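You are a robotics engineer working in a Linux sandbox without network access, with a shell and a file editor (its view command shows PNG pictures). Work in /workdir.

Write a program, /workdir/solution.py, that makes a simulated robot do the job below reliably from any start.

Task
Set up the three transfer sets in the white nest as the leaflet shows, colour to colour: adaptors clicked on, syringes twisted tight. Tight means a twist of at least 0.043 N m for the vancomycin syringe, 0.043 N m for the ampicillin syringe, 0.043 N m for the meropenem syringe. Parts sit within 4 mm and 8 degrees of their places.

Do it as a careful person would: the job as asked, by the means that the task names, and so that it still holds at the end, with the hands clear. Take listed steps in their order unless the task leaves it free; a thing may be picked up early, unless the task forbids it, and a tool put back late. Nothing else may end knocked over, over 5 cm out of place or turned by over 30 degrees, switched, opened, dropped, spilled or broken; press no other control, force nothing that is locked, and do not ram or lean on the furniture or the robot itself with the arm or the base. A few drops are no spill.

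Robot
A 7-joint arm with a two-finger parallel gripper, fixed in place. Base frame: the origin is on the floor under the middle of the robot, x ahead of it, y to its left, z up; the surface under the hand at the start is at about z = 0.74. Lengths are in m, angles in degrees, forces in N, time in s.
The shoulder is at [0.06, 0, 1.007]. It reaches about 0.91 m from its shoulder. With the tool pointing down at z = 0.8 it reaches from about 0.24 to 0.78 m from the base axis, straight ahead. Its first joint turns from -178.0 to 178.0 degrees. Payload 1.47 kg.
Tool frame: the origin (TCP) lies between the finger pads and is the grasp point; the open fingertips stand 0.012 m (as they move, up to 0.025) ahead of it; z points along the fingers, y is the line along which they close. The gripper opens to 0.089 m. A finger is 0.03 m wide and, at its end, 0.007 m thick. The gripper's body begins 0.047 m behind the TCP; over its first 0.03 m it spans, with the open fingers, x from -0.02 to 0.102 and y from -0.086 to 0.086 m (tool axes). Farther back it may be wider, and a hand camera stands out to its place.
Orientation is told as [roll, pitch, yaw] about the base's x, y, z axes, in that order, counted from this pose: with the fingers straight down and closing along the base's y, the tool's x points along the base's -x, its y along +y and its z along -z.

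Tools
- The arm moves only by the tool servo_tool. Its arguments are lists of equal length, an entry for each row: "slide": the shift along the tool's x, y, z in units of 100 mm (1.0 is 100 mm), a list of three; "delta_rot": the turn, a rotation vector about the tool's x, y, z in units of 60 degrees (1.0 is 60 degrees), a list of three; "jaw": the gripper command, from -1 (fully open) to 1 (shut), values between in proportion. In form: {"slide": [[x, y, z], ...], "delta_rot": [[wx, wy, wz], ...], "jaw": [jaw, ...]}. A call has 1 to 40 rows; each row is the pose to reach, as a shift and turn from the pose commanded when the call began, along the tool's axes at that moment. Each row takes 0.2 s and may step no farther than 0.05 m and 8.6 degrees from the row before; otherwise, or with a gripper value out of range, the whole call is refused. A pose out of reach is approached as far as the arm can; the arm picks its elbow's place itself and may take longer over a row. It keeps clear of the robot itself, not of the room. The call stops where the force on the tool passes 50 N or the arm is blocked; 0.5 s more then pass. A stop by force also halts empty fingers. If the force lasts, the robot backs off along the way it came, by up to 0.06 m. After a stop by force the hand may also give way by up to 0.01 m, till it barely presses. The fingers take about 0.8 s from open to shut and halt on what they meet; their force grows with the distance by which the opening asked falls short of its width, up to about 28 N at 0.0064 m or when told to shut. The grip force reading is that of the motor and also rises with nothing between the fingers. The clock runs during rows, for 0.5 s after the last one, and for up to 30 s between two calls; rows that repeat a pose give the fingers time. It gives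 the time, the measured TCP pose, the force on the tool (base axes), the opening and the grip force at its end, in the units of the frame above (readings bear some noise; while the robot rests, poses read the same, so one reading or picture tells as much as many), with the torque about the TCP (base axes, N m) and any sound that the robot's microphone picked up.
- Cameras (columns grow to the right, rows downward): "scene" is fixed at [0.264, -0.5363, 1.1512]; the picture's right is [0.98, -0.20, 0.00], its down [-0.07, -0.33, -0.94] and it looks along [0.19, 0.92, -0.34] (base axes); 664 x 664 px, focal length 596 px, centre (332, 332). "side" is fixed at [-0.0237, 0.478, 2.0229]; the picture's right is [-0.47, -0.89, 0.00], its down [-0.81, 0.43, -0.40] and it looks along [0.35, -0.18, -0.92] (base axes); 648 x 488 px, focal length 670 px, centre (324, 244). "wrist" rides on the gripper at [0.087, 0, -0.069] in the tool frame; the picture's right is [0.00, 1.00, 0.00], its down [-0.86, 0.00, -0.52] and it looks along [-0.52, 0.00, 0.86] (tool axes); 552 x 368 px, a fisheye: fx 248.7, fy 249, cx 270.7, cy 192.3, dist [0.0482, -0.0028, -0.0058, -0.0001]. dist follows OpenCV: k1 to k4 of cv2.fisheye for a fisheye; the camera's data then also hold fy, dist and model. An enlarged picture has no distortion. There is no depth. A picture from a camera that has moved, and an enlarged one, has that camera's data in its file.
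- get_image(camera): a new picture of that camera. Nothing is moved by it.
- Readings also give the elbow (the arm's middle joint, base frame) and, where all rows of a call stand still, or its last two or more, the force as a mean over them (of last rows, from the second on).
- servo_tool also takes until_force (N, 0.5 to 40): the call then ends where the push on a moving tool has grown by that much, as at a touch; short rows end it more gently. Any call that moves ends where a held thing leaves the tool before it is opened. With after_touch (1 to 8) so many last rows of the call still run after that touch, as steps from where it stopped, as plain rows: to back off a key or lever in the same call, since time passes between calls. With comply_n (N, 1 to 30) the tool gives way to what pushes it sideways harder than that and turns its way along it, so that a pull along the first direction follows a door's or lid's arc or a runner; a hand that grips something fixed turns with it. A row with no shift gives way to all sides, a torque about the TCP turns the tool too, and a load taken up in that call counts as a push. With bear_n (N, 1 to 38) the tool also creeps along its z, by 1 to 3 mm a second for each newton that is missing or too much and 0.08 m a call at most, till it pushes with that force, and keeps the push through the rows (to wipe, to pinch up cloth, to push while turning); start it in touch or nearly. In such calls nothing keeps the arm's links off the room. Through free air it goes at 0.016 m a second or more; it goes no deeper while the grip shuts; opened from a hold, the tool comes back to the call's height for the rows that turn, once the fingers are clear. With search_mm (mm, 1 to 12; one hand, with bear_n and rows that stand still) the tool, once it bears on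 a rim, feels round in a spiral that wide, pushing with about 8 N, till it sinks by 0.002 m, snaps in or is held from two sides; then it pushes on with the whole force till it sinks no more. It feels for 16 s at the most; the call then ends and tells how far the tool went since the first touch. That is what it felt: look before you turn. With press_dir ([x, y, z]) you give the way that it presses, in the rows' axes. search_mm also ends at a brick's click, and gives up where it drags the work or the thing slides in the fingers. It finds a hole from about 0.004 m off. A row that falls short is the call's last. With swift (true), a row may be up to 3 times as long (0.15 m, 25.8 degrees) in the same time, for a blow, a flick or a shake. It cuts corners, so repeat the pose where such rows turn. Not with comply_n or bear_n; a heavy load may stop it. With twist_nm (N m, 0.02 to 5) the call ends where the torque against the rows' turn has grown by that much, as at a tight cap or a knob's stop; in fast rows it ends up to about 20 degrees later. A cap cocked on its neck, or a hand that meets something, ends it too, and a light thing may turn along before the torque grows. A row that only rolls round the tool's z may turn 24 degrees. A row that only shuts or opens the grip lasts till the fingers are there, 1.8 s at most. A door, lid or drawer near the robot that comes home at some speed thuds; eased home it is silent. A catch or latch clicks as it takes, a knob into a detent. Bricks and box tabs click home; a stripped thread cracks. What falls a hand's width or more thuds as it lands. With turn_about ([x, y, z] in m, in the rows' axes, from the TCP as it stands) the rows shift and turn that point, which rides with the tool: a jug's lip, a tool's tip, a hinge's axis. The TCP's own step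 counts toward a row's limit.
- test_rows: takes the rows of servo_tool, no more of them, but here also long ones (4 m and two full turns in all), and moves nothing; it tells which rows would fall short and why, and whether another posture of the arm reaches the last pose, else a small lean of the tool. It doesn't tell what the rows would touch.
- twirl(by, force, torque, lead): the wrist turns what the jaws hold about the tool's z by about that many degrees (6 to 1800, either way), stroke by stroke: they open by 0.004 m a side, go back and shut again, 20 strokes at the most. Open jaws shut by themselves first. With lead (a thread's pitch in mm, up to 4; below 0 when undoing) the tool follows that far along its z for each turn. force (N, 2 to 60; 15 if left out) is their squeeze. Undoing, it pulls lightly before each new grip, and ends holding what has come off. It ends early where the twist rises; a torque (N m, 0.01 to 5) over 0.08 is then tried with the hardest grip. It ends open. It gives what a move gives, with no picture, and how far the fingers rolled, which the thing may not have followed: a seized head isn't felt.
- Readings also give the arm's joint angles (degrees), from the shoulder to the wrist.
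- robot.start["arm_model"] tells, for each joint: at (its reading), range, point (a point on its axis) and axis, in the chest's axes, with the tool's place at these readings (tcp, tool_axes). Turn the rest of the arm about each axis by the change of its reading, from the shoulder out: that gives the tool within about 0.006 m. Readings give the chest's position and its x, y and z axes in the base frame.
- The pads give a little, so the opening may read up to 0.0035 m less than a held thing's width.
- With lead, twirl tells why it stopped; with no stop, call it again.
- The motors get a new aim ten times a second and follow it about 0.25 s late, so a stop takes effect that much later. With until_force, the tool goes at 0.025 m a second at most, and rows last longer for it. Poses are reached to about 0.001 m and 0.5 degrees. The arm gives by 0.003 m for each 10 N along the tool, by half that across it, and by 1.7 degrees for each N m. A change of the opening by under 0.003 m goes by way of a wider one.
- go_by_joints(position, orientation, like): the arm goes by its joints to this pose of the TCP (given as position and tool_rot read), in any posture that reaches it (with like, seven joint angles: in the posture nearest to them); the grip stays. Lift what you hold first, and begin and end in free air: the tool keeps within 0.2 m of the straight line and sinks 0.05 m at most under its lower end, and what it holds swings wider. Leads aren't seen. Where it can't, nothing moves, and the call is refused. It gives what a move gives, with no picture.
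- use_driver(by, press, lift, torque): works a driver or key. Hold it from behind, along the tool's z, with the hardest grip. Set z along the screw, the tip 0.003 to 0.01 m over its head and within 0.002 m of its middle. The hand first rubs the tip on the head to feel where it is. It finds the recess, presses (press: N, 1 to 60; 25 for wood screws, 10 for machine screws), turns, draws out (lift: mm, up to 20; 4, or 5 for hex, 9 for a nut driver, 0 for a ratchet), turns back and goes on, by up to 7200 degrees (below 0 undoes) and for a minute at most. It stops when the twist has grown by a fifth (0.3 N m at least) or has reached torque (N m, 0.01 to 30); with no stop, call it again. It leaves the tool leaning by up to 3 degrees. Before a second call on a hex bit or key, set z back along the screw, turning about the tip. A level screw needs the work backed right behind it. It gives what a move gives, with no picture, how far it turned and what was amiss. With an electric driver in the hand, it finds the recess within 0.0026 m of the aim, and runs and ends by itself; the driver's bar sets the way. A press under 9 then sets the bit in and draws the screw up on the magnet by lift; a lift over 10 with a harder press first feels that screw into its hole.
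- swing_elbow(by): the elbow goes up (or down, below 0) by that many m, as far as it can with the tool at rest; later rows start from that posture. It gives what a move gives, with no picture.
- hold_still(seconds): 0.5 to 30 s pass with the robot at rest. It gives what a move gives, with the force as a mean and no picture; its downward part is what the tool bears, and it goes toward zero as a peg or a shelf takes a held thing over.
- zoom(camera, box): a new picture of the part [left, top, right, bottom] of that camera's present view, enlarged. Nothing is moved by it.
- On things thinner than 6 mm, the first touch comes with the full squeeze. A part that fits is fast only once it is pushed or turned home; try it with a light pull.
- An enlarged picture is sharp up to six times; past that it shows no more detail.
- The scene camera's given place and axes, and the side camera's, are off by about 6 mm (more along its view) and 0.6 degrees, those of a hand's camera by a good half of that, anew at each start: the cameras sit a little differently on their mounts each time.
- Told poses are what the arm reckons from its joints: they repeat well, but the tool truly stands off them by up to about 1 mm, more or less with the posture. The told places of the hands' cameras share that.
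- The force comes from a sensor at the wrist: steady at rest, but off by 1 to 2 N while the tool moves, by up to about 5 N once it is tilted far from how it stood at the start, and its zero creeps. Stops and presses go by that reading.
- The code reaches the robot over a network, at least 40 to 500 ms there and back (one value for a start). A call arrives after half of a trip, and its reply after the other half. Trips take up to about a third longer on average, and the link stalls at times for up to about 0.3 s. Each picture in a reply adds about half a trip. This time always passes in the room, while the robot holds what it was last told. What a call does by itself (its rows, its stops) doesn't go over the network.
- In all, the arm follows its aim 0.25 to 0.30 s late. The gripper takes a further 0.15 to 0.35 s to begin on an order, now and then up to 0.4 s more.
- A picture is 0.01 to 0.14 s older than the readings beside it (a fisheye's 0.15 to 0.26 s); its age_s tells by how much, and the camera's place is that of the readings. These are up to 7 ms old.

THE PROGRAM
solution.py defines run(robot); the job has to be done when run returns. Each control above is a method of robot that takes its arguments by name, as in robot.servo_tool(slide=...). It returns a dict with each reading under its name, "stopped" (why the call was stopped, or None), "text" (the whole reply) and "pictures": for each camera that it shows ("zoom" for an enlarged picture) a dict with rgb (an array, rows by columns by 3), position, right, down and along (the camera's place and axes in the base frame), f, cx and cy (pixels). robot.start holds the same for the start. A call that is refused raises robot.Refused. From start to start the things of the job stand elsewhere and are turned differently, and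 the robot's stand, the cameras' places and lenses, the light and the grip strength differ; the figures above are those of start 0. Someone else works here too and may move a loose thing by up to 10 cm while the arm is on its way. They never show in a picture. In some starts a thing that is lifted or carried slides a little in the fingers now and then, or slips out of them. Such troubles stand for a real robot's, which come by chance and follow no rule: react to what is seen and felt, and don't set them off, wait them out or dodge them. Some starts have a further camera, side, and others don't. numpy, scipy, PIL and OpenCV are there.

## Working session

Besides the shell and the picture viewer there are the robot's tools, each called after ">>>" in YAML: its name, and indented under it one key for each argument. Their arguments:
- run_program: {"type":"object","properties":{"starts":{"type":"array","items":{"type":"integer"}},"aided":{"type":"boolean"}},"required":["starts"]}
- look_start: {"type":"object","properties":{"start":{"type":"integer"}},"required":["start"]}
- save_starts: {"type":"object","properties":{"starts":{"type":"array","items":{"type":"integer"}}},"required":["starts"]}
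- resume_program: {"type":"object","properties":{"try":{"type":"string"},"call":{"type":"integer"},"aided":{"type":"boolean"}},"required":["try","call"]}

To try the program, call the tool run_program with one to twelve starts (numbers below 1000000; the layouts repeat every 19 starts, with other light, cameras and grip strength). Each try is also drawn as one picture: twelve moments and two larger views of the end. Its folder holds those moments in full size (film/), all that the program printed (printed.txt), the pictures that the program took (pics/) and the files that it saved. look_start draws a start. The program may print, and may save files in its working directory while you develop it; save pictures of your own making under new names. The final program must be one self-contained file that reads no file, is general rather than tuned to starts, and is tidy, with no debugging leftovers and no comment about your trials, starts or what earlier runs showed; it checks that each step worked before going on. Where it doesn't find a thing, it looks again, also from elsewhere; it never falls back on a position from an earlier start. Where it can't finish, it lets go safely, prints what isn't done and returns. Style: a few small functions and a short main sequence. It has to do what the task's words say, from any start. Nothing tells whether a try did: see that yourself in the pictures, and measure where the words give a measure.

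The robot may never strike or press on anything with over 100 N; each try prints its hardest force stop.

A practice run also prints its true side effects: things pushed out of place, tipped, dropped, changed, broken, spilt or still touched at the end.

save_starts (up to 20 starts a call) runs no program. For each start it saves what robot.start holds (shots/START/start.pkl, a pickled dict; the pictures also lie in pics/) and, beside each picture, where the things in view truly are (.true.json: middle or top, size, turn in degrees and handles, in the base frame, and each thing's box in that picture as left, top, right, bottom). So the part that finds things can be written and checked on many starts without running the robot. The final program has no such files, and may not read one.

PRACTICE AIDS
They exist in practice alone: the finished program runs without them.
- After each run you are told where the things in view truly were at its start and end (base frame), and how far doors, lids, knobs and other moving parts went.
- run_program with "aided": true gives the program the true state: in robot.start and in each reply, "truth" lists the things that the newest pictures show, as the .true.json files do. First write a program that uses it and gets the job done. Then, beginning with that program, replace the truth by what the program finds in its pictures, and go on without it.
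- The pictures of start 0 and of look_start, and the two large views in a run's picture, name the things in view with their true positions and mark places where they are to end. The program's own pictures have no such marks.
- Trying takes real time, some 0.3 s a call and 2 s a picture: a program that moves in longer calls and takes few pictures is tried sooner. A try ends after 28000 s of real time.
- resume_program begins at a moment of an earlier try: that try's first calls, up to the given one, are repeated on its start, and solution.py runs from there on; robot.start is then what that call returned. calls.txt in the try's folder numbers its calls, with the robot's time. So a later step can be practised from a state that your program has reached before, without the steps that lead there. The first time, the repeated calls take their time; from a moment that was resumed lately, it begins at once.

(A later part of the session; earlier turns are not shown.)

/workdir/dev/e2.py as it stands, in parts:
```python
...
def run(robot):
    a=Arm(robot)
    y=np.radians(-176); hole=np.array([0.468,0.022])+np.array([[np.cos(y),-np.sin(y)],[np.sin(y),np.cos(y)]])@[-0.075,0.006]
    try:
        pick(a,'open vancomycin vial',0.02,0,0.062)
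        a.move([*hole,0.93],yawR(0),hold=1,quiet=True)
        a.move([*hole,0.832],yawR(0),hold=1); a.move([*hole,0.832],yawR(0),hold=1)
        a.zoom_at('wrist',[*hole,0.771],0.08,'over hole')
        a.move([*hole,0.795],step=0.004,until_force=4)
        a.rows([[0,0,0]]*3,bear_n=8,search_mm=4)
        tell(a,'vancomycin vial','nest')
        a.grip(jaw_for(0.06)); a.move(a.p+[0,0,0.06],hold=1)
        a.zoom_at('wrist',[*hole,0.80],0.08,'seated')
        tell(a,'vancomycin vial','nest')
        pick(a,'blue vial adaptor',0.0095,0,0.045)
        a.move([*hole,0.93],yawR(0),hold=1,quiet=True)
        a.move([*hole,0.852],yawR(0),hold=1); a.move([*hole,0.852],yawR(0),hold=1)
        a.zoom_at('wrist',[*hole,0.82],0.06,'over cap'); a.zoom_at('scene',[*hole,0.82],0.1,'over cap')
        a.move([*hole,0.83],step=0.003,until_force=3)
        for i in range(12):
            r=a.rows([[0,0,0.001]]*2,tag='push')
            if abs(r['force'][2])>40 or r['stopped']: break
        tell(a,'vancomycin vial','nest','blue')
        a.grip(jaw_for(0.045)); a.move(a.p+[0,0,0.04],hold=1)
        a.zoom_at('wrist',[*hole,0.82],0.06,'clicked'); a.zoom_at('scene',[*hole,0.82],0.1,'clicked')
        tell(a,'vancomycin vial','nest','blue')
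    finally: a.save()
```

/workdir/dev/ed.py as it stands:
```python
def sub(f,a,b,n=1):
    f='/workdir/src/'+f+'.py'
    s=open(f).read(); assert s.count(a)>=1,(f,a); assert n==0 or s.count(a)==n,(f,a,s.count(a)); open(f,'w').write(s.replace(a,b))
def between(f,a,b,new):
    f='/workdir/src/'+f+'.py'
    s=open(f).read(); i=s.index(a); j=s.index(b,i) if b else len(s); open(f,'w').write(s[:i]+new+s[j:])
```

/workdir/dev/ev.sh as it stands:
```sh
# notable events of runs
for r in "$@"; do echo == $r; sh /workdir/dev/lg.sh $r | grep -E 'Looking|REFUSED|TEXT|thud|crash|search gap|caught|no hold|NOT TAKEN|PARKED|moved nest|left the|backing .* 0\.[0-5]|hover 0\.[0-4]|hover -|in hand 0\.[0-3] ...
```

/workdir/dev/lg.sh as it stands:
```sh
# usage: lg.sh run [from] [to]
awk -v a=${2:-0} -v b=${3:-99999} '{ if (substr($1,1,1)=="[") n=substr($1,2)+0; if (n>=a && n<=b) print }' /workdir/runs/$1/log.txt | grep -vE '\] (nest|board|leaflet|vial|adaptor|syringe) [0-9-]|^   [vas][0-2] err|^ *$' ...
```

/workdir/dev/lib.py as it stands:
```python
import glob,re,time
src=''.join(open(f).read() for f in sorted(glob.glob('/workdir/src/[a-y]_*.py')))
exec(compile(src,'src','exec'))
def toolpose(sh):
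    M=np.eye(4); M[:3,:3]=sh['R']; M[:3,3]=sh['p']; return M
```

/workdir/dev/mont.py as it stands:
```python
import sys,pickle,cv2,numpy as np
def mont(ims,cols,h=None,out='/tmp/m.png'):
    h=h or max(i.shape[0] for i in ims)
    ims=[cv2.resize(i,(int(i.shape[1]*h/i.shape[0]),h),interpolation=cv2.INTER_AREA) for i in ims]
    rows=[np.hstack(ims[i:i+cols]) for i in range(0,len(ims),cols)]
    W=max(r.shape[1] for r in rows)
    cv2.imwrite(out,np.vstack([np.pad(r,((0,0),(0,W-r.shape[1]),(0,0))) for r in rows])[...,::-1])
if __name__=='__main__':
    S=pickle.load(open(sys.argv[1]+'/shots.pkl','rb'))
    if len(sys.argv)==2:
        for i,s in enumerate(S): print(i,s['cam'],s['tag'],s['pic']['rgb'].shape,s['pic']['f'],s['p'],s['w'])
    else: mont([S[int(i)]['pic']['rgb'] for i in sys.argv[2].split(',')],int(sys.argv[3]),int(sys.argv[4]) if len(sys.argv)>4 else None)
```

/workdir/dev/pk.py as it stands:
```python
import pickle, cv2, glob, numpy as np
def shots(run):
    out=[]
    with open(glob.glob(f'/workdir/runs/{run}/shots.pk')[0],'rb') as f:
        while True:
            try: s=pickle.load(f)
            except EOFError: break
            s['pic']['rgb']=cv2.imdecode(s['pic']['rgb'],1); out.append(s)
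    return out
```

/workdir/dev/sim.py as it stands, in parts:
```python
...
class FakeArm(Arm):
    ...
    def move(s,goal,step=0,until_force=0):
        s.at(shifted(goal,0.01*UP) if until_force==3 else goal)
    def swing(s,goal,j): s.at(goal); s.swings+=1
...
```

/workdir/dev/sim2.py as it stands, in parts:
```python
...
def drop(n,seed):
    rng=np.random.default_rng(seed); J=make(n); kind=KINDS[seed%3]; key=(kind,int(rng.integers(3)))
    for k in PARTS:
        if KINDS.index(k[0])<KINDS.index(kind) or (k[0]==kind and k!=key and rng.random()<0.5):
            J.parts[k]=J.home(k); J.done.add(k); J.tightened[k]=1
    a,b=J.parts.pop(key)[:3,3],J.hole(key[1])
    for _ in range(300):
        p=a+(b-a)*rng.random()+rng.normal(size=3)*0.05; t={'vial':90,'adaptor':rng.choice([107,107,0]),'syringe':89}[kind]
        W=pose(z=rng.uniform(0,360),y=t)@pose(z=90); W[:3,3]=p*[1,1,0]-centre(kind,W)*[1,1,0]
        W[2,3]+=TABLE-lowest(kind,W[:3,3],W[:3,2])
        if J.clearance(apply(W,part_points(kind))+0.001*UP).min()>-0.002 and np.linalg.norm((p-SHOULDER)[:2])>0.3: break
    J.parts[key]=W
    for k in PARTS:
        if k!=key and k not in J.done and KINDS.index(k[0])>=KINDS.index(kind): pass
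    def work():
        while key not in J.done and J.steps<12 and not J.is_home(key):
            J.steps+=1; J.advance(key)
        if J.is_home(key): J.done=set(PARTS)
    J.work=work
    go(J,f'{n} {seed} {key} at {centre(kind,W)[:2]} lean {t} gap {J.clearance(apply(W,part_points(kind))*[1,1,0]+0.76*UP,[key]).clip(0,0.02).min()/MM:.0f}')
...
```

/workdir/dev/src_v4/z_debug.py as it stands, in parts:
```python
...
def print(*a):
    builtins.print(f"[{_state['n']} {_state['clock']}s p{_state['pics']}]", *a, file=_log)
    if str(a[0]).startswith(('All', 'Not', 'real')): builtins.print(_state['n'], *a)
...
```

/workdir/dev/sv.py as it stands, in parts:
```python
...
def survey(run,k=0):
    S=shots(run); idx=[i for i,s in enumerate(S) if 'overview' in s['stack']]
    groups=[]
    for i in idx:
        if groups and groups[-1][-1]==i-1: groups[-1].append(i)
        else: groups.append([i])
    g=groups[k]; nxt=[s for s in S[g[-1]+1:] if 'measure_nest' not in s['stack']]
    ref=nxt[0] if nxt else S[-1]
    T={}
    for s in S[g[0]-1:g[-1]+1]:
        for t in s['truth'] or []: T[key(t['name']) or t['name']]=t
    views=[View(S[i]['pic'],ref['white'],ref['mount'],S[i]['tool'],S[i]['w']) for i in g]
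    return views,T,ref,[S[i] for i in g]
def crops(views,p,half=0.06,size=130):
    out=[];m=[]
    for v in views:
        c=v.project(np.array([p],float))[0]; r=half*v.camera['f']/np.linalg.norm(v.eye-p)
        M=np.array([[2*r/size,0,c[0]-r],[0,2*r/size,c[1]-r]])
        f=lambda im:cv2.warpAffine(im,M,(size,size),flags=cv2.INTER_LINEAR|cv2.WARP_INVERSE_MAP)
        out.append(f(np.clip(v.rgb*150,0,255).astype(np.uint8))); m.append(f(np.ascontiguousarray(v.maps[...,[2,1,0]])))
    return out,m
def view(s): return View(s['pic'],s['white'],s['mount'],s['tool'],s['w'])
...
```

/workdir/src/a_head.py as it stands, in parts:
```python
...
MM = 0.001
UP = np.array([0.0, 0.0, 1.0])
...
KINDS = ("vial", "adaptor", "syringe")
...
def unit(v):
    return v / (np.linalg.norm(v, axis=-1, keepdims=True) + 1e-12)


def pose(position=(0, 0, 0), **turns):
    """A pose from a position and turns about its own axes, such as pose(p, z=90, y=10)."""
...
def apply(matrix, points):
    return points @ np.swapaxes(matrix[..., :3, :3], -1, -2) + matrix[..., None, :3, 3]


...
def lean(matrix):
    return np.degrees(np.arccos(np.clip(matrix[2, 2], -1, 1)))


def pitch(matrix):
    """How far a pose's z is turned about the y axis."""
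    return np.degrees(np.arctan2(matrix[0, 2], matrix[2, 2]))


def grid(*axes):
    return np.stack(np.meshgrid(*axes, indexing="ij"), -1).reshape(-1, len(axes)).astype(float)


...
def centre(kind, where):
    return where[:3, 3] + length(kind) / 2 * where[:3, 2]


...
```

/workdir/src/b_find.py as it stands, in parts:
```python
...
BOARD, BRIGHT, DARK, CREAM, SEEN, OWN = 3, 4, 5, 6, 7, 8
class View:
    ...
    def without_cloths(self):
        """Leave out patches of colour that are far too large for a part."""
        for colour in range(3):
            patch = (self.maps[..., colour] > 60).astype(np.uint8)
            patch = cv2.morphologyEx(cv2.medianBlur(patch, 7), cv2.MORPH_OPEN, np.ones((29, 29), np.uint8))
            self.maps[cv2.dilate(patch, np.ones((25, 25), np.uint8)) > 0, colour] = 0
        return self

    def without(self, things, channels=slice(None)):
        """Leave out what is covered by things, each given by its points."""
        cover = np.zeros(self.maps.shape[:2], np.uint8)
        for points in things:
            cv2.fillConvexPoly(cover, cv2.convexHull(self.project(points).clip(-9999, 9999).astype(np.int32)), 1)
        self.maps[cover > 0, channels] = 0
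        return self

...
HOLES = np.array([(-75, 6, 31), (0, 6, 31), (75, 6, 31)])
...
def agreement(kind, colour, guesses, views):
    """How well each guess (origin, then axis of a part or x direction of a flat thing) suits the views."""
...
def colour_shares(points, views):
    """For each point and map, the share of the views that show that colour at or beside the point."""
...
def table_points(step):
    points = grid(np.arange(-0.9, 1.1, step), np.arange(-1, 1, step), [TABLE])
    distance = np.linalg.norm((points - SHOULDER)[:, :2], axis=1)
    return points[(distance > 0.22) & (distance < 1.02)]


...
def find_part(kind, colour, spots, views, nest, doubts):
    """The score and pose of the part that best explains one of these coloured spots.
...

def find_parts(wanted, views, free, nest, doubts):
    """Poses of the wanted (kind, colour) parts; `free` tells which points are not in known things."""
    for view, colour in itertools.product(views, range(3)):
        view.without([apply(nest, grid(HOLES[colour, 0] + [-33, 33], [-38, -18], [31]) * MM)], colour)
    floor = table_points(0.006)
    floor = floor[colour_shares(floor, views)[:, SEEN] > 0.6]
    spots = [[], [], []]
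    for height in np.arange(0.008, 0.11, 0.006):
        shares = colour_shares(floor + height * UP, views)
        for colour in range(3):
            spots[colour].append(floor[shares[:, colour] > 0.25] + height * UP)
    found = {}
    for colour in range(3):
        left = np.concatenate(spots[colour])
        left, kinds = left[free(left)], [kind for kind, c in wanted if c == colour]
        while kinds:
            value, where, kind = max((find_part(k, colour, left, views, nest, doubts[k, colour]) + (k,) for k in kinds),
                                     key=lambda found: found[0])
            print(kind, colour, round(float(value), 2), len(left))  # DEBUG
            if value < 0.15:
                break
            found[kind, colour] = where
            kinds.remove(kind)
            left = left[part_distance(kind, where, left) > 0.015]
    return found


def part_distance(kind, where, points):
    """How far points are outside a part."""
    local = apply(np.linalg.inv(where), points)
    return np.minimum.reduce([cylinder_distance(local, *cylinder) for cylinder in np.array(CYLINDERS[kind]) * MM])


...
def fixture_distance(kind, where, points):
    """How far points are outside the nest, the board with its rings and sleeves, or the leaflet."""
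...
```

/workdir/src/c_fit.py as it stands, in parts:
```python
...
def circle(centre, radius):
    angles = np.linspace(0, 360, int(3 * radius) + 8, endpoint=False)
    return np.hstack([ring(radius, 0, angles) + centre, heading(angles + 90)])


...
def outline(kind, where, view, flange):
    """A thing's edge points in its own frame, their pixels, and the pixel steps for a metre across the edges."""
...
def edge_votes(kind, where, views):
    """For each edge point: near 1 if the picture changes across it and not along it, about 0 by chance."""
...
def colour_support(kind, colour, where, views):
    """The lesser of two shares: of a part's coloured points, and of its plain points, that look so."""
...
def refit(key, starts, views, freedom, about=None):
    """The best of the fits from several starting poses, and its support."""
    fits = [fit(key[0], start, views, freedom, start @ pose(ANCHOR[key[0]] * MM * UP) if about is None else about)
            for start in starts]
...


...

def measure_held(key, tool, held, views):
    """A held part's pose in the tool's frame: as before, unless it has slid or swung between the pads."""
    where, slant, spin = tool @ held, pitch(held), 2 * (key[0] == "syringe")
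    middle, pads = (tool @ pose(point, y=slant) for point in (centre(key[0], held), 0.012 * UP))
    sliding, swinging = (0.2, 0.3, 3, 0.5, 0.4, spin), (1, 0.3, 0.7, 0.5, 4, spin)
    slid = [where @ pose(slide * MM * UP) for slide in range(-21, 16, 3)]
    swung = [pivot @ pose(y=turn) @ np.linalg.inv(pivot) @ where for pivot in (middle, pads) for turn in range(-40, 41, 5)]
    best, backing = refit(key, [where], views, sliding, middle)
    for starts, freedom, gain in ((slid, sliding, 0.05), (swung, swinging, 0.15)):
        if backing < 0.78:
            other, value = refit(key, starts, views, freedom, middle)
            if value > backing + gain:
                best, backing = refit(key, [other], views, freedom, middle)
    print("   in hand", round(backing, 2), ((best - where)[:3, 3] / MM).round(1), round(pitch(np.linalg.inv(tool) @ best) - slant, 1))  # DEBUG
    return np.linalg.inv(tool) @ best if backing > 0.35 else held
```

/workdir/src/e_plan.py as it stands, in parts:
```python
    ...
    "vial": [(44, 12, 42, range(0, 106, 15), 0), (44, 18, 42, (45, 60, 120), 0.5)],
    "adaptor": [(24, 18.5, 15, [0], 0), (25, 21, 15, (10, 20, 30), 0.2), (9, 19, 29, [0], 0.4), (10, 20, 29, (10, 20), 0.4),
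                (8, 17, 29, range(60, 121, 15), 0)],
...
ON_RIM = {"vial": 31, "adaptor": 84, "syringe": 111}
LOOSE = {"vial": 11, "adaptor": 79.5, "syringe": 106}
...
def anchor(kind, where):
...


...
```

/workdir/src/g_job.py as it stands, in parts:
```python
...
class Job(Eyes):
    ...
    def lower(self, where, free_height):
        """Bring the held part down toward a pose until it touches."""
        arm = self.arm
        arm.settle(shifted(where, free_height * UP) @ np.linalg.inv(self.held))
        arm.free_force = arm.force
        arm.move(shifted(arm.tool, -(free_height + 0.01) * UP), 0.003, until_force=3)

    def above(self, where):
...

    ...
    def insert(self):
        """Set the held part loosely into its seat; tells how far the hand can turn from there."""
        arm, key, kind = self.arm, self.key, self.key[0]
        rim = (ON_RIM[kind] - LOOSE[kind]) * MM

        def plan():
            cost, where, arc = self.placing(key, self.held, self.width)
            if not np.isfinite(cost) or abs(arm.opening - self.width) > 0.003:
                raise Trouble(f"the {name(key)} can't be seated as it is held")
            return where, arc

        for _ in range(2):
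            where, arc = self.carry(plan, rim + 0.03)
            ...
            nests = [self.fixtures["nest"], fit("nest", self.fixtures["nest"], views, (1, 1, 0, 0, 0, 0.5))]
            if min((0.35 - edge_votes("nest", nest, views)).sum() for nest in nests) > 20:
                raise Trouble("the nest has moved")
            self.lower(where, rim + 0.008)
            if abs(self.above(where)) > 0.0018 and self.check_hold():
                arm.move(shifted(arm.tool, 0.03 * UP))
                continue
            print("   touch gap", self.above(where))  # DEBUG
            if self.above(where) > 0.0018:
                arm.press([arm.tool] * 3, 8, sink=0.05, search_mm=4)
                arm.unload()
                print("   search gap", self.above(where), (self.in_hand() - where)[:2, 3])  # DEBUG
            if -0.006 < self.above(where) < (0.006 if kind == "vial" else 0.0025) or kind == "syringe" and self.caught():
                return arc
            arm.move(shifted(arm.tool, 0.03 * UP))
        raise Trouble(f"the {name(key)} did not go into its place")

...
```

View /tmp/m.png

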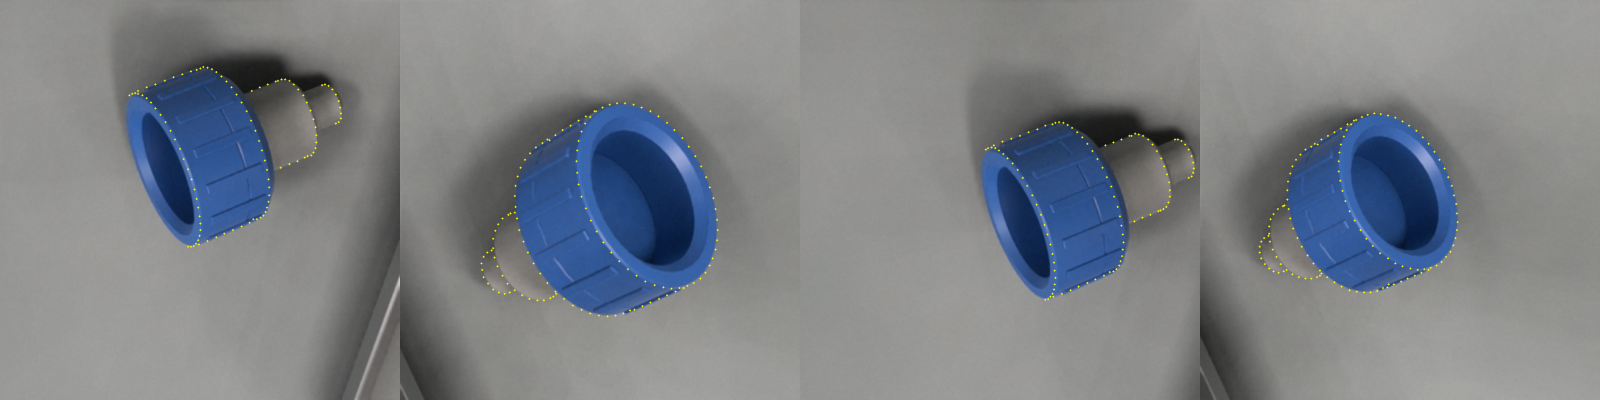

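```bash
cd /workdir; W=120 sh dev/ev.sh 032_start{41,42,44,45,46,48,50,51,53} | grep -v "moved nest"; for r in runs/032_*; do grep -E "stroke" $r/log.txt | awk '{if ($6==6) printf "| "; printf "%s:%s ", $9,$8} END {if (NR) print ""}'; done
```

```text
== 032_start41
133 p37 * servo_tool stopped in row 4: the held thing left the tool; the commanded pose is now the measured one None [0.
133 p37 Looking again: the blue vial can't be seated as it is held.
215 p61 touch gap -0.0088
226 p64 touch gap -0.0087
227 p64 Looking again: the blue vial did not go into its place.
239 p65 PARKED
== 032_start42
95 p28 hover -0.0
102 p30 backing ('vial', 0) 0.09
108 p32 backing ('vial', 0) 0.0
108 p32 Looking again: the blue vial is not where it was thought to be.
198 p59 Looking again: the blue vial was not found.
== 032_start44
== 032_start45
== 032_start46
71 p21 * servo_tool stopped in row 4: the held thing left the tool; the commanded pose is now the measured one None [-0.
71 p21 Looking again: the green vial can't be seated as it is held.
202 p61 grasp ('vial', 0) 16.94 (90, 0.042)
214 p63 in hand 0.17 [-4.4 -4.8 21.8] 33.0
218 p63 PARKED
== 032_start48
== 032_start50
163 p46 no hold [-0.171 0.3787 0.2699] 0.0288
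164 p46 Looking again: the fingers did not get hold of the red adaptor.
== 032_start51
57 p18 backing ('syringe', 2) 0.54
412 p100 backing ('syringe', 2) 0.52
== 032_start53
346 p87 grasp ('syringe', 1) 21.3 (110, 0.021)
364 p89 PARKED
| 105:0.0 285:0.001 464:0.09 644:0.109 | 119:0.01 300:-0.011 479:0.13 659:0.081 | 135:-0.0 315:-0.001 495:0.1 
| 90:-0.011 269:0.001 450:0.05 629:0.08 809:0.091 | 105:-0.0 285:0.01 464:0.121 644:0.08 | 135:-0.01 315:0.01 495:0.118 
| 15:0.01 184:0.02 195:0.01 364:0.001 375:0.019 544:0.078 554:0.13 | 15:0.02 184:0.002 195:0.01 364:0.021 375:0.011 543:0.141 554:0.101 | 15:0.01 184:0.021 195:0.0 364:0.02 375:0.01 544:0.111 554:0.079 
| 120:0.009 300:0.011 480:0.09 | 105:0.009 284:0.029 463:0.11 643:0.119 | 135:-0.001 315:0.012 494:0.129 
| 180:0.01 360:-0.0 540:0.1 | 165:0.02 345:0.001 525:0.111 | 180:-0.012 360:-0.0 540:0.08 
| 150:0.02 330:0.02 509:0.14 | 150:0.01 330:0.02 509:0.091 | 135:0.01 315:0.019 495:0.131 
| 150:0.01 331:0.02 510:0.102 | 150:0.01 330:0.011 510:0.111 | 150:0.021 330:0.003 509:0.131 
| 89:0.011 269:0.01 449:0.05 629:0.109 | 45:-0.0 224:0.008 405:-0.001 584:0.09 | 0:0.004 62:0.012 242:0.01 422:-0.01 601:0.121 
| 105:0.003 285:0.009 465:0.101 645:0.153 | 0:-0.033 87:-0.0 266:-0.001 446:0.05 626:0.101 | 0:-0.074 150:0.009 330:0.009 510:0.111 
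```

```bash
cd /workdir; sh dev/lg.sh 032_start41 118 262 | grep -vE "nest|NEST|SURVEY" | cut -c1-150; sed -n '/^\[108 /,/^\[262 /p' runs/032_start42/log.txt | grep -E "vial 0|Look|v0|review" | cut -c1-120 | head -20
```

```text
119 p34 backing ('vial', 1) 0.83
119 p34 INSPECT v1 err [0.1 -0.6 0.1] lean 0.2/0
125 p36 backing ('vial', 0) 0.75
125 p36 INSPECT v0 err [0.1 -1. -0.2] lean 0.1/0
125 p36 grasp ('vial', 0) 2.22 (45, 0.042)
129 p37 hover 0.68
133 p37 * servo_tool stopped in row 4: the held thing left the tool; the commanded pose is now the measured one None [0.2, 1.5, 0.1] 
133 p37 TAKEN v0 err [-4.9 10.8 50.6] lean 0.2/0 w 0.0 held [-0.0305 0. 0.0424] 135.1
133 p37 Looking again: the blue vial can't be seated as it is held.
189 p55 review ('vial', 0) 0.22
195 p57 backing ('vial', 0) 0.78
195 p57 INSPECT v0 err [-0.2 -0.7 0.1] lean 0.1/0
195 p57 grasp ('vial', 0) 2.48 (45, 0.042)
199 p58 hover 0.76
203 p58 TAKEN v0 err [0.5 -0.6 -1.1] lean 0.3/0 w 0.0422 held [-0.0316 0. 0.0487] 135.0
208 p59 in hand 0.86 [-0.1 -0.1 -8.8] -0.4
208 p59 HOLD v0 err [0. -0. -9.3] lean 0.5/0 q [28.1 19. 1. 120.7 80.2 31.1 -115.7]
215 p61 in hand 0.86 [0.1 -0.1 0.1] -0.0
215 p61 HOLD v0 err [-0.4 0.3 -8.4] lean 0.1/0 q [26.7 25.8 2.7 119.1 89.2 30. -126.]
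215 p61 touch gap -0.0088
219 p62 in hand 0.85 [-0. 0. -0.1] -0.0
219 p62 HOLD v0 err [-0.6 0.1 -8.7] lean 0.0/0 q [27.3 17.9 1.6 121. 79.1 31.7 -114.4]
226 p64 in hand 0.86 [0.1 -0. 0.] 0.0
226 p64 HOLD v0 err [-0.4 -0.1 -9.3] lean 0.1/0 q [25.9 26. 3.3 118.9 88.3 30.3 -125.7]
226 p64 touch gap -0.0087
227 p64 Looking again: the blue vial did not go into its place.
232 p65 in hand 0.86 [-0. 0.1 0.] -0.0
232 p65 HOLD v0 err [0.1 0.2 -8.8] lean 0.2/0 q [23.7 4.9 -0.4 138. 82.7 34.5 -122.8]
239 p65 PARKED
[108 193.4s p32] Looking again: the blue vial is not where it was thought to be.
[146 247.2s p45] vial 0 0.14 302
[162 283.4s p50]    review ('vial', 0) 0.07
[162 283.4s p50] vial 0 0.14 302
[198 348.3s p59] Looking again: the blue vial was not found.
[245 408.9s p75] vial 0 0.45 637
[261 445.8s p80]    review ('vial', 0) 0.07
[261 445.8s p80] vial 0 0.45 635
   v0 err [-1.6  0.5  0.9] lean 0.0/0
[267 463.8s p82]   INSPECT v0 err [-0.  -0.5 -0.1] lean 0.2/0
[275 480.9s p83]   TAKEN v0 err [-0.1  0.2 -0.7] lean 0.1/0 w 0.0416 held [-0.0003  0.      0.0552] 180.0
[279 486.8s p84]   HOLD v0 err [ 0.6 -0.2  0. ] lean 0.1/0 q [-1.5 33.  -0.5 90.   0.4 57.1 15.1]
[293 506.3s p89]   INSPECT v0 err [0.5 0.  0.5] lean 0.0/0
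```

```bash
cd /workdir/dev; export OMP_NUM_THREADS=1 OPENBLAS_NUM_THREADS=1; python3 - <<'E'
from sv import *
import lib; lib.print=lambda *a:None
np.set_printoptions(precision=2,suppress=True,linewidth=200)
S=shots('032_start41'); s=[s for s in S if s['n']==208][0]; v=view(s); W=s['tool']@s['held']
ims=[]
for d in (0,-8.8):
    w=W@pose(d*MM*UP); w,b=refit(s['key'],[w],[v],(0.2,0.3,3,0.5,0.4,0),s['tool']@pose(centre('vial',s['held']),y=pitch(s['held'])))
    print(d,b,(w-W)[:3,3]*1000,len(edge_votes('vial',w,[v])),edge_votes('vial',w,[v]).sum(),colour_support(*s['key'],w,[v]))
    im=np.clip(v.rgb*150,0,255).astype(np.uint8)
    for p,vote in zip(outline('vial',w,v,True)[1],edge_votes('vial',w,[v])): cv2.circle(im,tuple(int(round(x)) for x in p),2,(255,255,0) if vote>0.4 else (255,0,0),-1)
    ims.append(im)
S=shots('032_start42')
O=[s for s in S if 'overview' in s['stack'] and 108<s['n']<150]
t=[t for s in O for t in s['truth'] if t['name']=='open vancomycin vial'][0]; print(t)
V=[view(s) for s in O]; a,m=crops(V,np.array(t['centre']),0.07,130)
V=[view(s).without_cloths() for s in O]; a,m=crops(V,np.array(t['centre']),0.07,130)
top=np.hstack([cv2.resize(i,(int(i.shape[1]*520/i.shape[0]),520)) for i in ims]); bot=np.vstack([np.hstack(a),np.hstack(m)])
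Wd=max(top.shape[1],bot.shape[1]); cv2.imwrite('/tmp/m.png',np.vstack([np.pad(x,((0,0),(0,Wd-x.shape[1]),(0,0))) for x in (top,bot)])[...,::-1])
E
```

```text
0 0.7483963966369629 [-0.04  0.12 -3.4 ] 130 104.7755 1.0
-8.8 0.7643028497695923 [ 0.03  0.07 -4.37] 132 108.531006 1.0
{'name': 'open vancomycin vial', 'centre': [0.214, 0.27, 0.776], 'size': [0.042, 0.042, 0.073], 'yaw': 75.0, 'tilt': 0, 'foot_top_z': [0.74, 0.813]}
```

View /tmp/m.png

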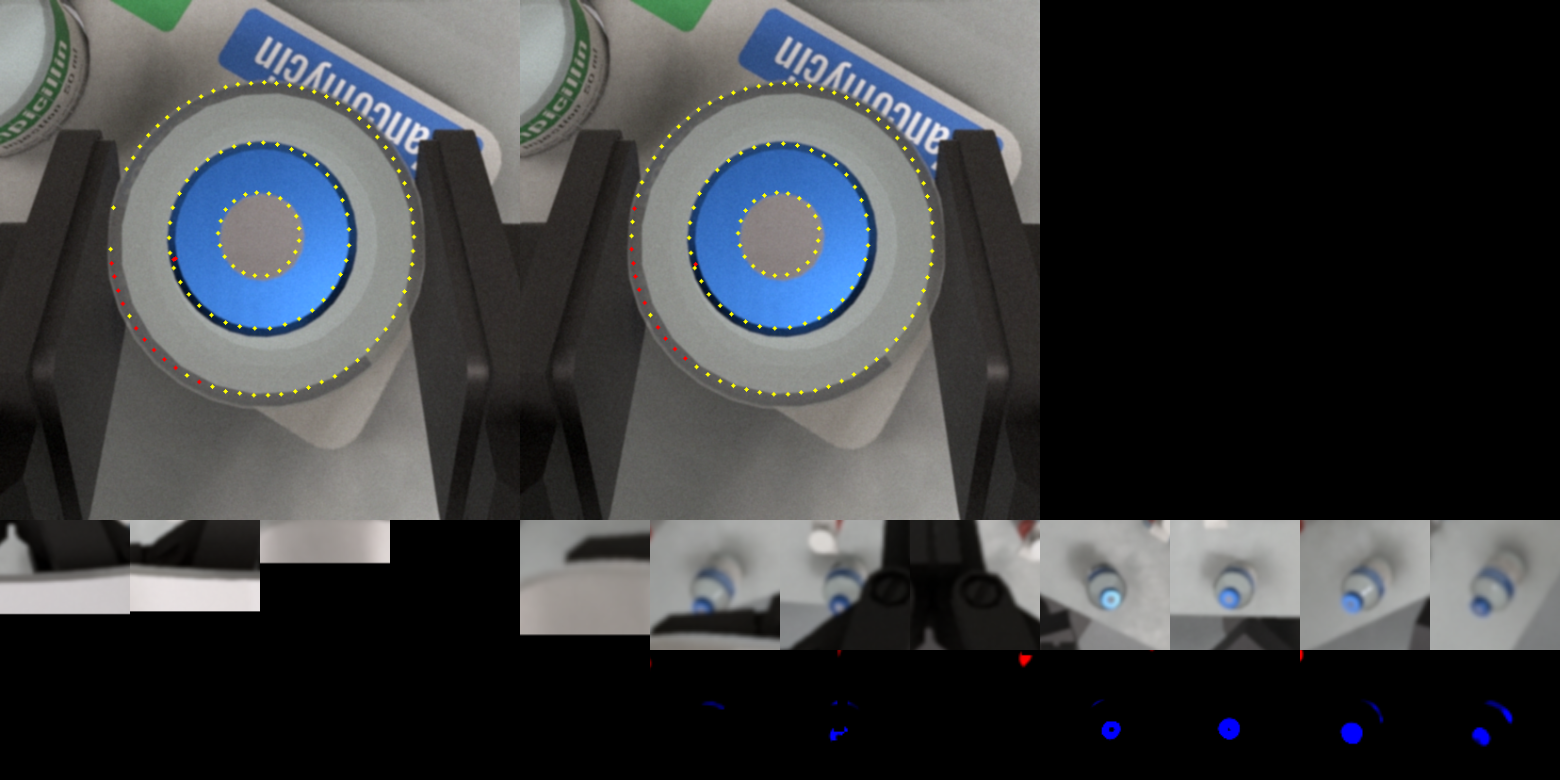

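```bash
cd /workdir/dev; export OMP_NUM_THREADS=1 OPENBLAS_NUM_THREADS=1; python3 - <<'E'
from sv import *
import lib
np.set_printoptions(precision=3,suppress=True,linewidth=200)
S=shots('032_start42')
O=[s for s in S if 'overview' in s['stack'] and 108<s['n']<150]
V=[view(s).without_cloths() for s in O]
c=np.array([0.214,0.27,0.74])
for dz in (0,0.002): print('true',agreement('vial',0,np.array([[*(c+dz*UP),0,0,1]]),V),[round(float(agreement('vial',0,np.array([[*c,0,0,1]]),[v])[0]),2) for v in V])
print(colour_shares(np.array([c,c+0.069*UP]),V))
print(np.array([v.eye for v in V]))
r=find_parts([('vial',0)],V,lambda p:np.linalg.norm(p-c,axis=1)<0.15,O[0]['fixtures']['nest'],collections.defaultdict(list)); print(r)
r=find_parts([('vial',0)],V,lambda p:np.linalg.norm(p-c,axis=1)<0.15,O[0]['fixtures']['nest'],{('vial',0):[anchor('vial',pose([0.281,0.257,0.74]))]}); print(r)
E
```

```text
true [0.37] [0.0, 0.0, 0.0, 0.0, 0.0, 0.13, 0.19, 0.0, 0.52, 0.5, 0.39, 0.52]
true [0.459] [0.0, 0.0, 0.0, 0.0, 0.0, 0.13, 0.19, 0.0, 0.52, 0.5, 0.39, 0.52]
[[0.088 0.    0.    0.313 0.045 0.502 0.059 0.836]
 [0.81  0.    0.    0.404 0.239 0.448 0.    0.81 ]]
[[ 0.19   0.412  1.17 ]
 [ 0.361  0.31   1.17 ]
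 [ 0.468  0.142  1.17 ]
 [ 0.488 -0.055  1.17 ]
 [ 0.613 -0.072  1.154]
 [ 0.586  0.184  1.154]
 [ 0.449  0.4    1.154]
 [ 0.228  0.531  1.154]
 [ 0.192  0.415  1.14 ]
 [ 0.362  0.313  1.141]
 [ 0.47   0.144  1.14 ]
 [ 0.492 -0.056  1.14 ]]
vial 0 0.5 519
{('vial', 0): array([[1.   , 0.   , 0.   , 0.213],
       [0.   , 1.   , 0.   , 0.27 ],
       [0.   , 0.   , 1.   , 0.743],
       [0.   , 0.   , 0.   , 1.   ]])}
vial 0 0.51 519
{('vial', 0): array([[1.   , 0.   , 0.   , 0.213],
       [0.   , 1.   , 0.   , 0.269],
       [0.   , 0.   , 1.   , 0.742],
       [0.   , 0.   , 0.   , 1.   ]])}
```

```bash
cd /workdir; sed -n '/^\[108 /,/^\[199 /p' runs/032_start42/log.txt | grep -E "(adaptor|syringe|vial) 0|[asv]0 err" | cut -c1-120 | head -12; cd dev;  export OMP_NUM_THREADS=1 OPENBLAS_NUM_THREADS=1; python3 - <<'E'
from sv import *
import lib
np.set_printoptions(precision=3,suppress=True,linewidth=200)
S=shots('032_start42')
O=[s for s in S if 'overview' in s['stack'] and 108<s['n']<150]
V=[view(s).without_cloths() for s in O]
fx=O[0]['fixtures']
free=lambda p:np.minimum(fixture_distance('nest',fx['nest'],p),fixture_distance('leaflet',fx['leaflet'],p))>0.006
r=find_parts([(k,0) for k in KINDS],V,free,fx['nest'],collections.defaultdict(list)); print({k:(centre(k[0],w),round(lean(w))) for k,w in r.items()})
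E
```

```text
[146 247.2s p45] adaptor 0 0.74 876
[146 247.2s p45] syringe 0 0.62 668
[146 247.2s p45] vial 0 0.14 302
[162 283.4s p50] adaptor 0 0.74 876
[162 283.4s p50] syringe 0 0.62 668
[162 283.4s p50] vial 0 0.14 302
   a0 err [ 0.4 -1.1  2.5] lean 0.0/0
   s0 err [-207.5  179.7   -2.5] lean 14.8/0 yaw 42
[245 408.9s p75] adaptor 0 0.73 913
[245 408.9s p75] syringe 0 0.67 695
[245 408.9s p75] vial 0 0.45 637
[261 445.8s p80] adaptor 0 0.73 913
adaptor 0 0.74 863
syringe 0 0.62 662
vial 0 0.14 302
{('adaptor', 0): (array([0.483, 0.415, 0.761]), 0), ('syringe', 0): (array([0.215, 0.273, 0.795]), 15)}
```

```bash
cd /workdir/dev; export OMP_NUM_THREADS=1 OPENBLAS_NUM_THREADS=1; python3 - <<'E'
from ed import *
between('b_find','def find_parts(','def part_distance(','''def explain(keys, spots, views, nest, doubts):
    """The total score and the poses of the parts that together best explain spots of their colour."""
    best = 0, {}
    options = [find_part(*key, spots, views, nest, doubts[key]) + (key,) for key in keys]
    for value, where, key in sorted(options, key=lambda option: -option[0]):
        if value > 0.1 and best[0] < 0.55 * len(keys):
            print(*key, round(float(value), 2), len(spots))  # DEBUG
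            others, left = [other for other in keys if other != key], spots[part_distance(key[0], where, spots) > 0.015]
            total, found = explain(others, left, views, nest, doubts)
            best = max(best, (total + value, found | {key: where}), key=lambda pair: pair[0])
    return best


def find_parts(wanted, views, free, nest, doubts):
    """Poses of the wanted (kind, colour) parts; `free` tells which points are not in known things."""
    for view, colour in itertools.product(views, range(3)):
        view.without([apply(nest, grid(HOLES[colour, 0] + [-33, 33], [-38, -18], [31]) * MM)], colour)
    floor = table_points(0.006)
    floor = floor[colour_shares(floor, views)[:, SEEN] > 0.6]
    layers = [floor + height * UP for height in np.arange(0.008, 0.11, 0.006)]
    points = np.concatenate(layers)
    shares = np.concatenate([colour_shares(layer, views)[:, :3] for layer in layers])
    found = {}
    for colour in range(3):
        spots = points[shares[:, colour] > 0.25]
        found |= explain([key for key in wanted if key[1] == colour], spots[free(spots)], views, nest, doubts)[1]
    return found


''')
sub('e_plan','(24, 18.5, 15, [0], 0)','(25.5, 18.5, 15, [0], 0)')
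between('c_fit','def measure_held(','    swung = [','''def measure_held(key, tool, held, views):
    """A held part's pose in the tool's frame: as before, unless it has slid or swung between the pads.

    A slide does not show where the camera looks along the part.
    """
    where, slant, spin = tool @ held, pitch(held), 2 * (key[0] == "syringe")
    middle, pads = (tool @ pose(point, y=slant) for point in (centre(key[0], held), 0.012 * UP))
    side_on = abs(unit(views[0].eye - middle[:3, 3]) @ where[:3, 2]) < 0.95
    sliding, swinging = (0.2, 0.3, 3 * side_on, 0.5, 0.4, spin), (1, 0.3, 0.7 * side_on, 0.5, 4, spin)
    slid = [where @ pose(slide * MM * UP) for slide in (range(-21, 16, 3) if side_on else [0])]
''')
sub('g_job','''        rim = (ON_RIM[kind] - LOOSE[kind]) * MM
''','''        rim, play = (ON_RIM[kind] - LOOSE[kind]) * MM, 0.01 if kind == "vial" else 0.0018
''')
sub('g_job','''            if self.above(where) > 0.0018:
''','''            if self.above(where) > play:
''')
sub('g_job','if -0.006 < self.above(where) < (0.006 if kind == "vial" else 0.0025) or','if -0.004 - play < self.above(where) < play + 0.0007 or')
sub('g_job','-(free_height + 0.01) * UP), 0.003','-(free_height + 0.013) * UP), 0.003')
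E
sed -i 's/until_force==3 else goal/until_force==3 else goal/; s/shifted(goal,0.01\*UP) if until_force==3/shifted(goal,0.013*UP) if until_force==3/' sim.py; sed -i 's/rng.choice(\[107,107,0\])/rng.choice([116,116,116,0])/' sim2.py
(python3 sim2.py 0 57 > /tmp/a.txt 2>&1 & python3 sim2.py 57 114 > /tmp/b.txt 2>&1; wait); cat /tmp/a.txt /tmp/b.txt > /tmp/s2.txt; grep -c " ok " /tmp/s2.txt; grep -v " ok " /tmp/s2.txt | cut -c1-200
```

```text
99
6 19 ('adaptor', 1) at [0.403 0.499] lean 116 gap 8 TROUBLE the green adaptor can't be reached 24s 27 s0:0 park s2:0 park a0:0 park
8 25 ('adaptor', 1) at [0.634 0.347] lean 116 gap 1 TROUBLE the green adaptor can't be reached 1s 4 
10 30 ('vial', 0) at [0.605 0.219] lean 90 gap 0 TROUBLE the blue vial can't be reached 6s 8 a2:10 park
10 31 ('adaptor', 1) at [0.52  0.182] lean 116 gap 9 TROUBLE the green adaptor can't be reached 6s 8 s1:0 park
11 34 ('adaptor', 0) at [0.442 0.498] lean 116 gap 3 TROUBLE the blue adaptor can't be reached 17s 21 a1:0 park s1:0 park
12 36 ('vial', 1) at [0.685 0.22 ] lean 90 gap 8 TROUBLE the green vial can't be reached 13s 10 s0:0 park
14 42 ('vial', 0) at [0.571 0.461] lean 90 gap 0 TROUBLE the blue vial can't be reached 1s 3 
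15 46 ('adaptor', 1) at [0.661 0.104] lean 116 gap 8 TROUBLE the green adaptor can't be reached 26s 15 s1:90 park s2:0 park
15 47 ('syringe', 0) at [0.847 0.319] lean 89 gap 17 TROUBLE the blue syringe can't be reached 1s 3 
16 49 ('adaptor', 0) at [0.546 0.196] lean 116 gap 12 TROUBLE the blue adaptor can't be reached 9s 10 s1:0 park
3 66 ('vial', 2) at [0.298 0.673] lean 90 gap 5 TROUBLE the red vial can't be reached 36s 24 v0:60 park s0:0 park s2:0 park
5 74 ('syringe', 0) at [0.638 0.198] lean 89 gap 0 TROUBLE the blue syringe can't be reached 1s 3 
6 75 ('vial', 1) at [0.408 0.504] lean 90 gap 0 TROUBLE the green vial can't be reached 38s 32 a1:0 park s0:0 park s2:10 park a0:0 park
7 78 ('vial', 2) at [0.669 0.12 ] lean 90 gap 0 TROUBLE the red vial can't be reached 16s 16 v0:0 park v1:0 park
17 108 ('vial', 0) at [ 0.502 -0.147] lean 90 gap 3 TROUBLE the blue vial can't be reached 1s 2 
```

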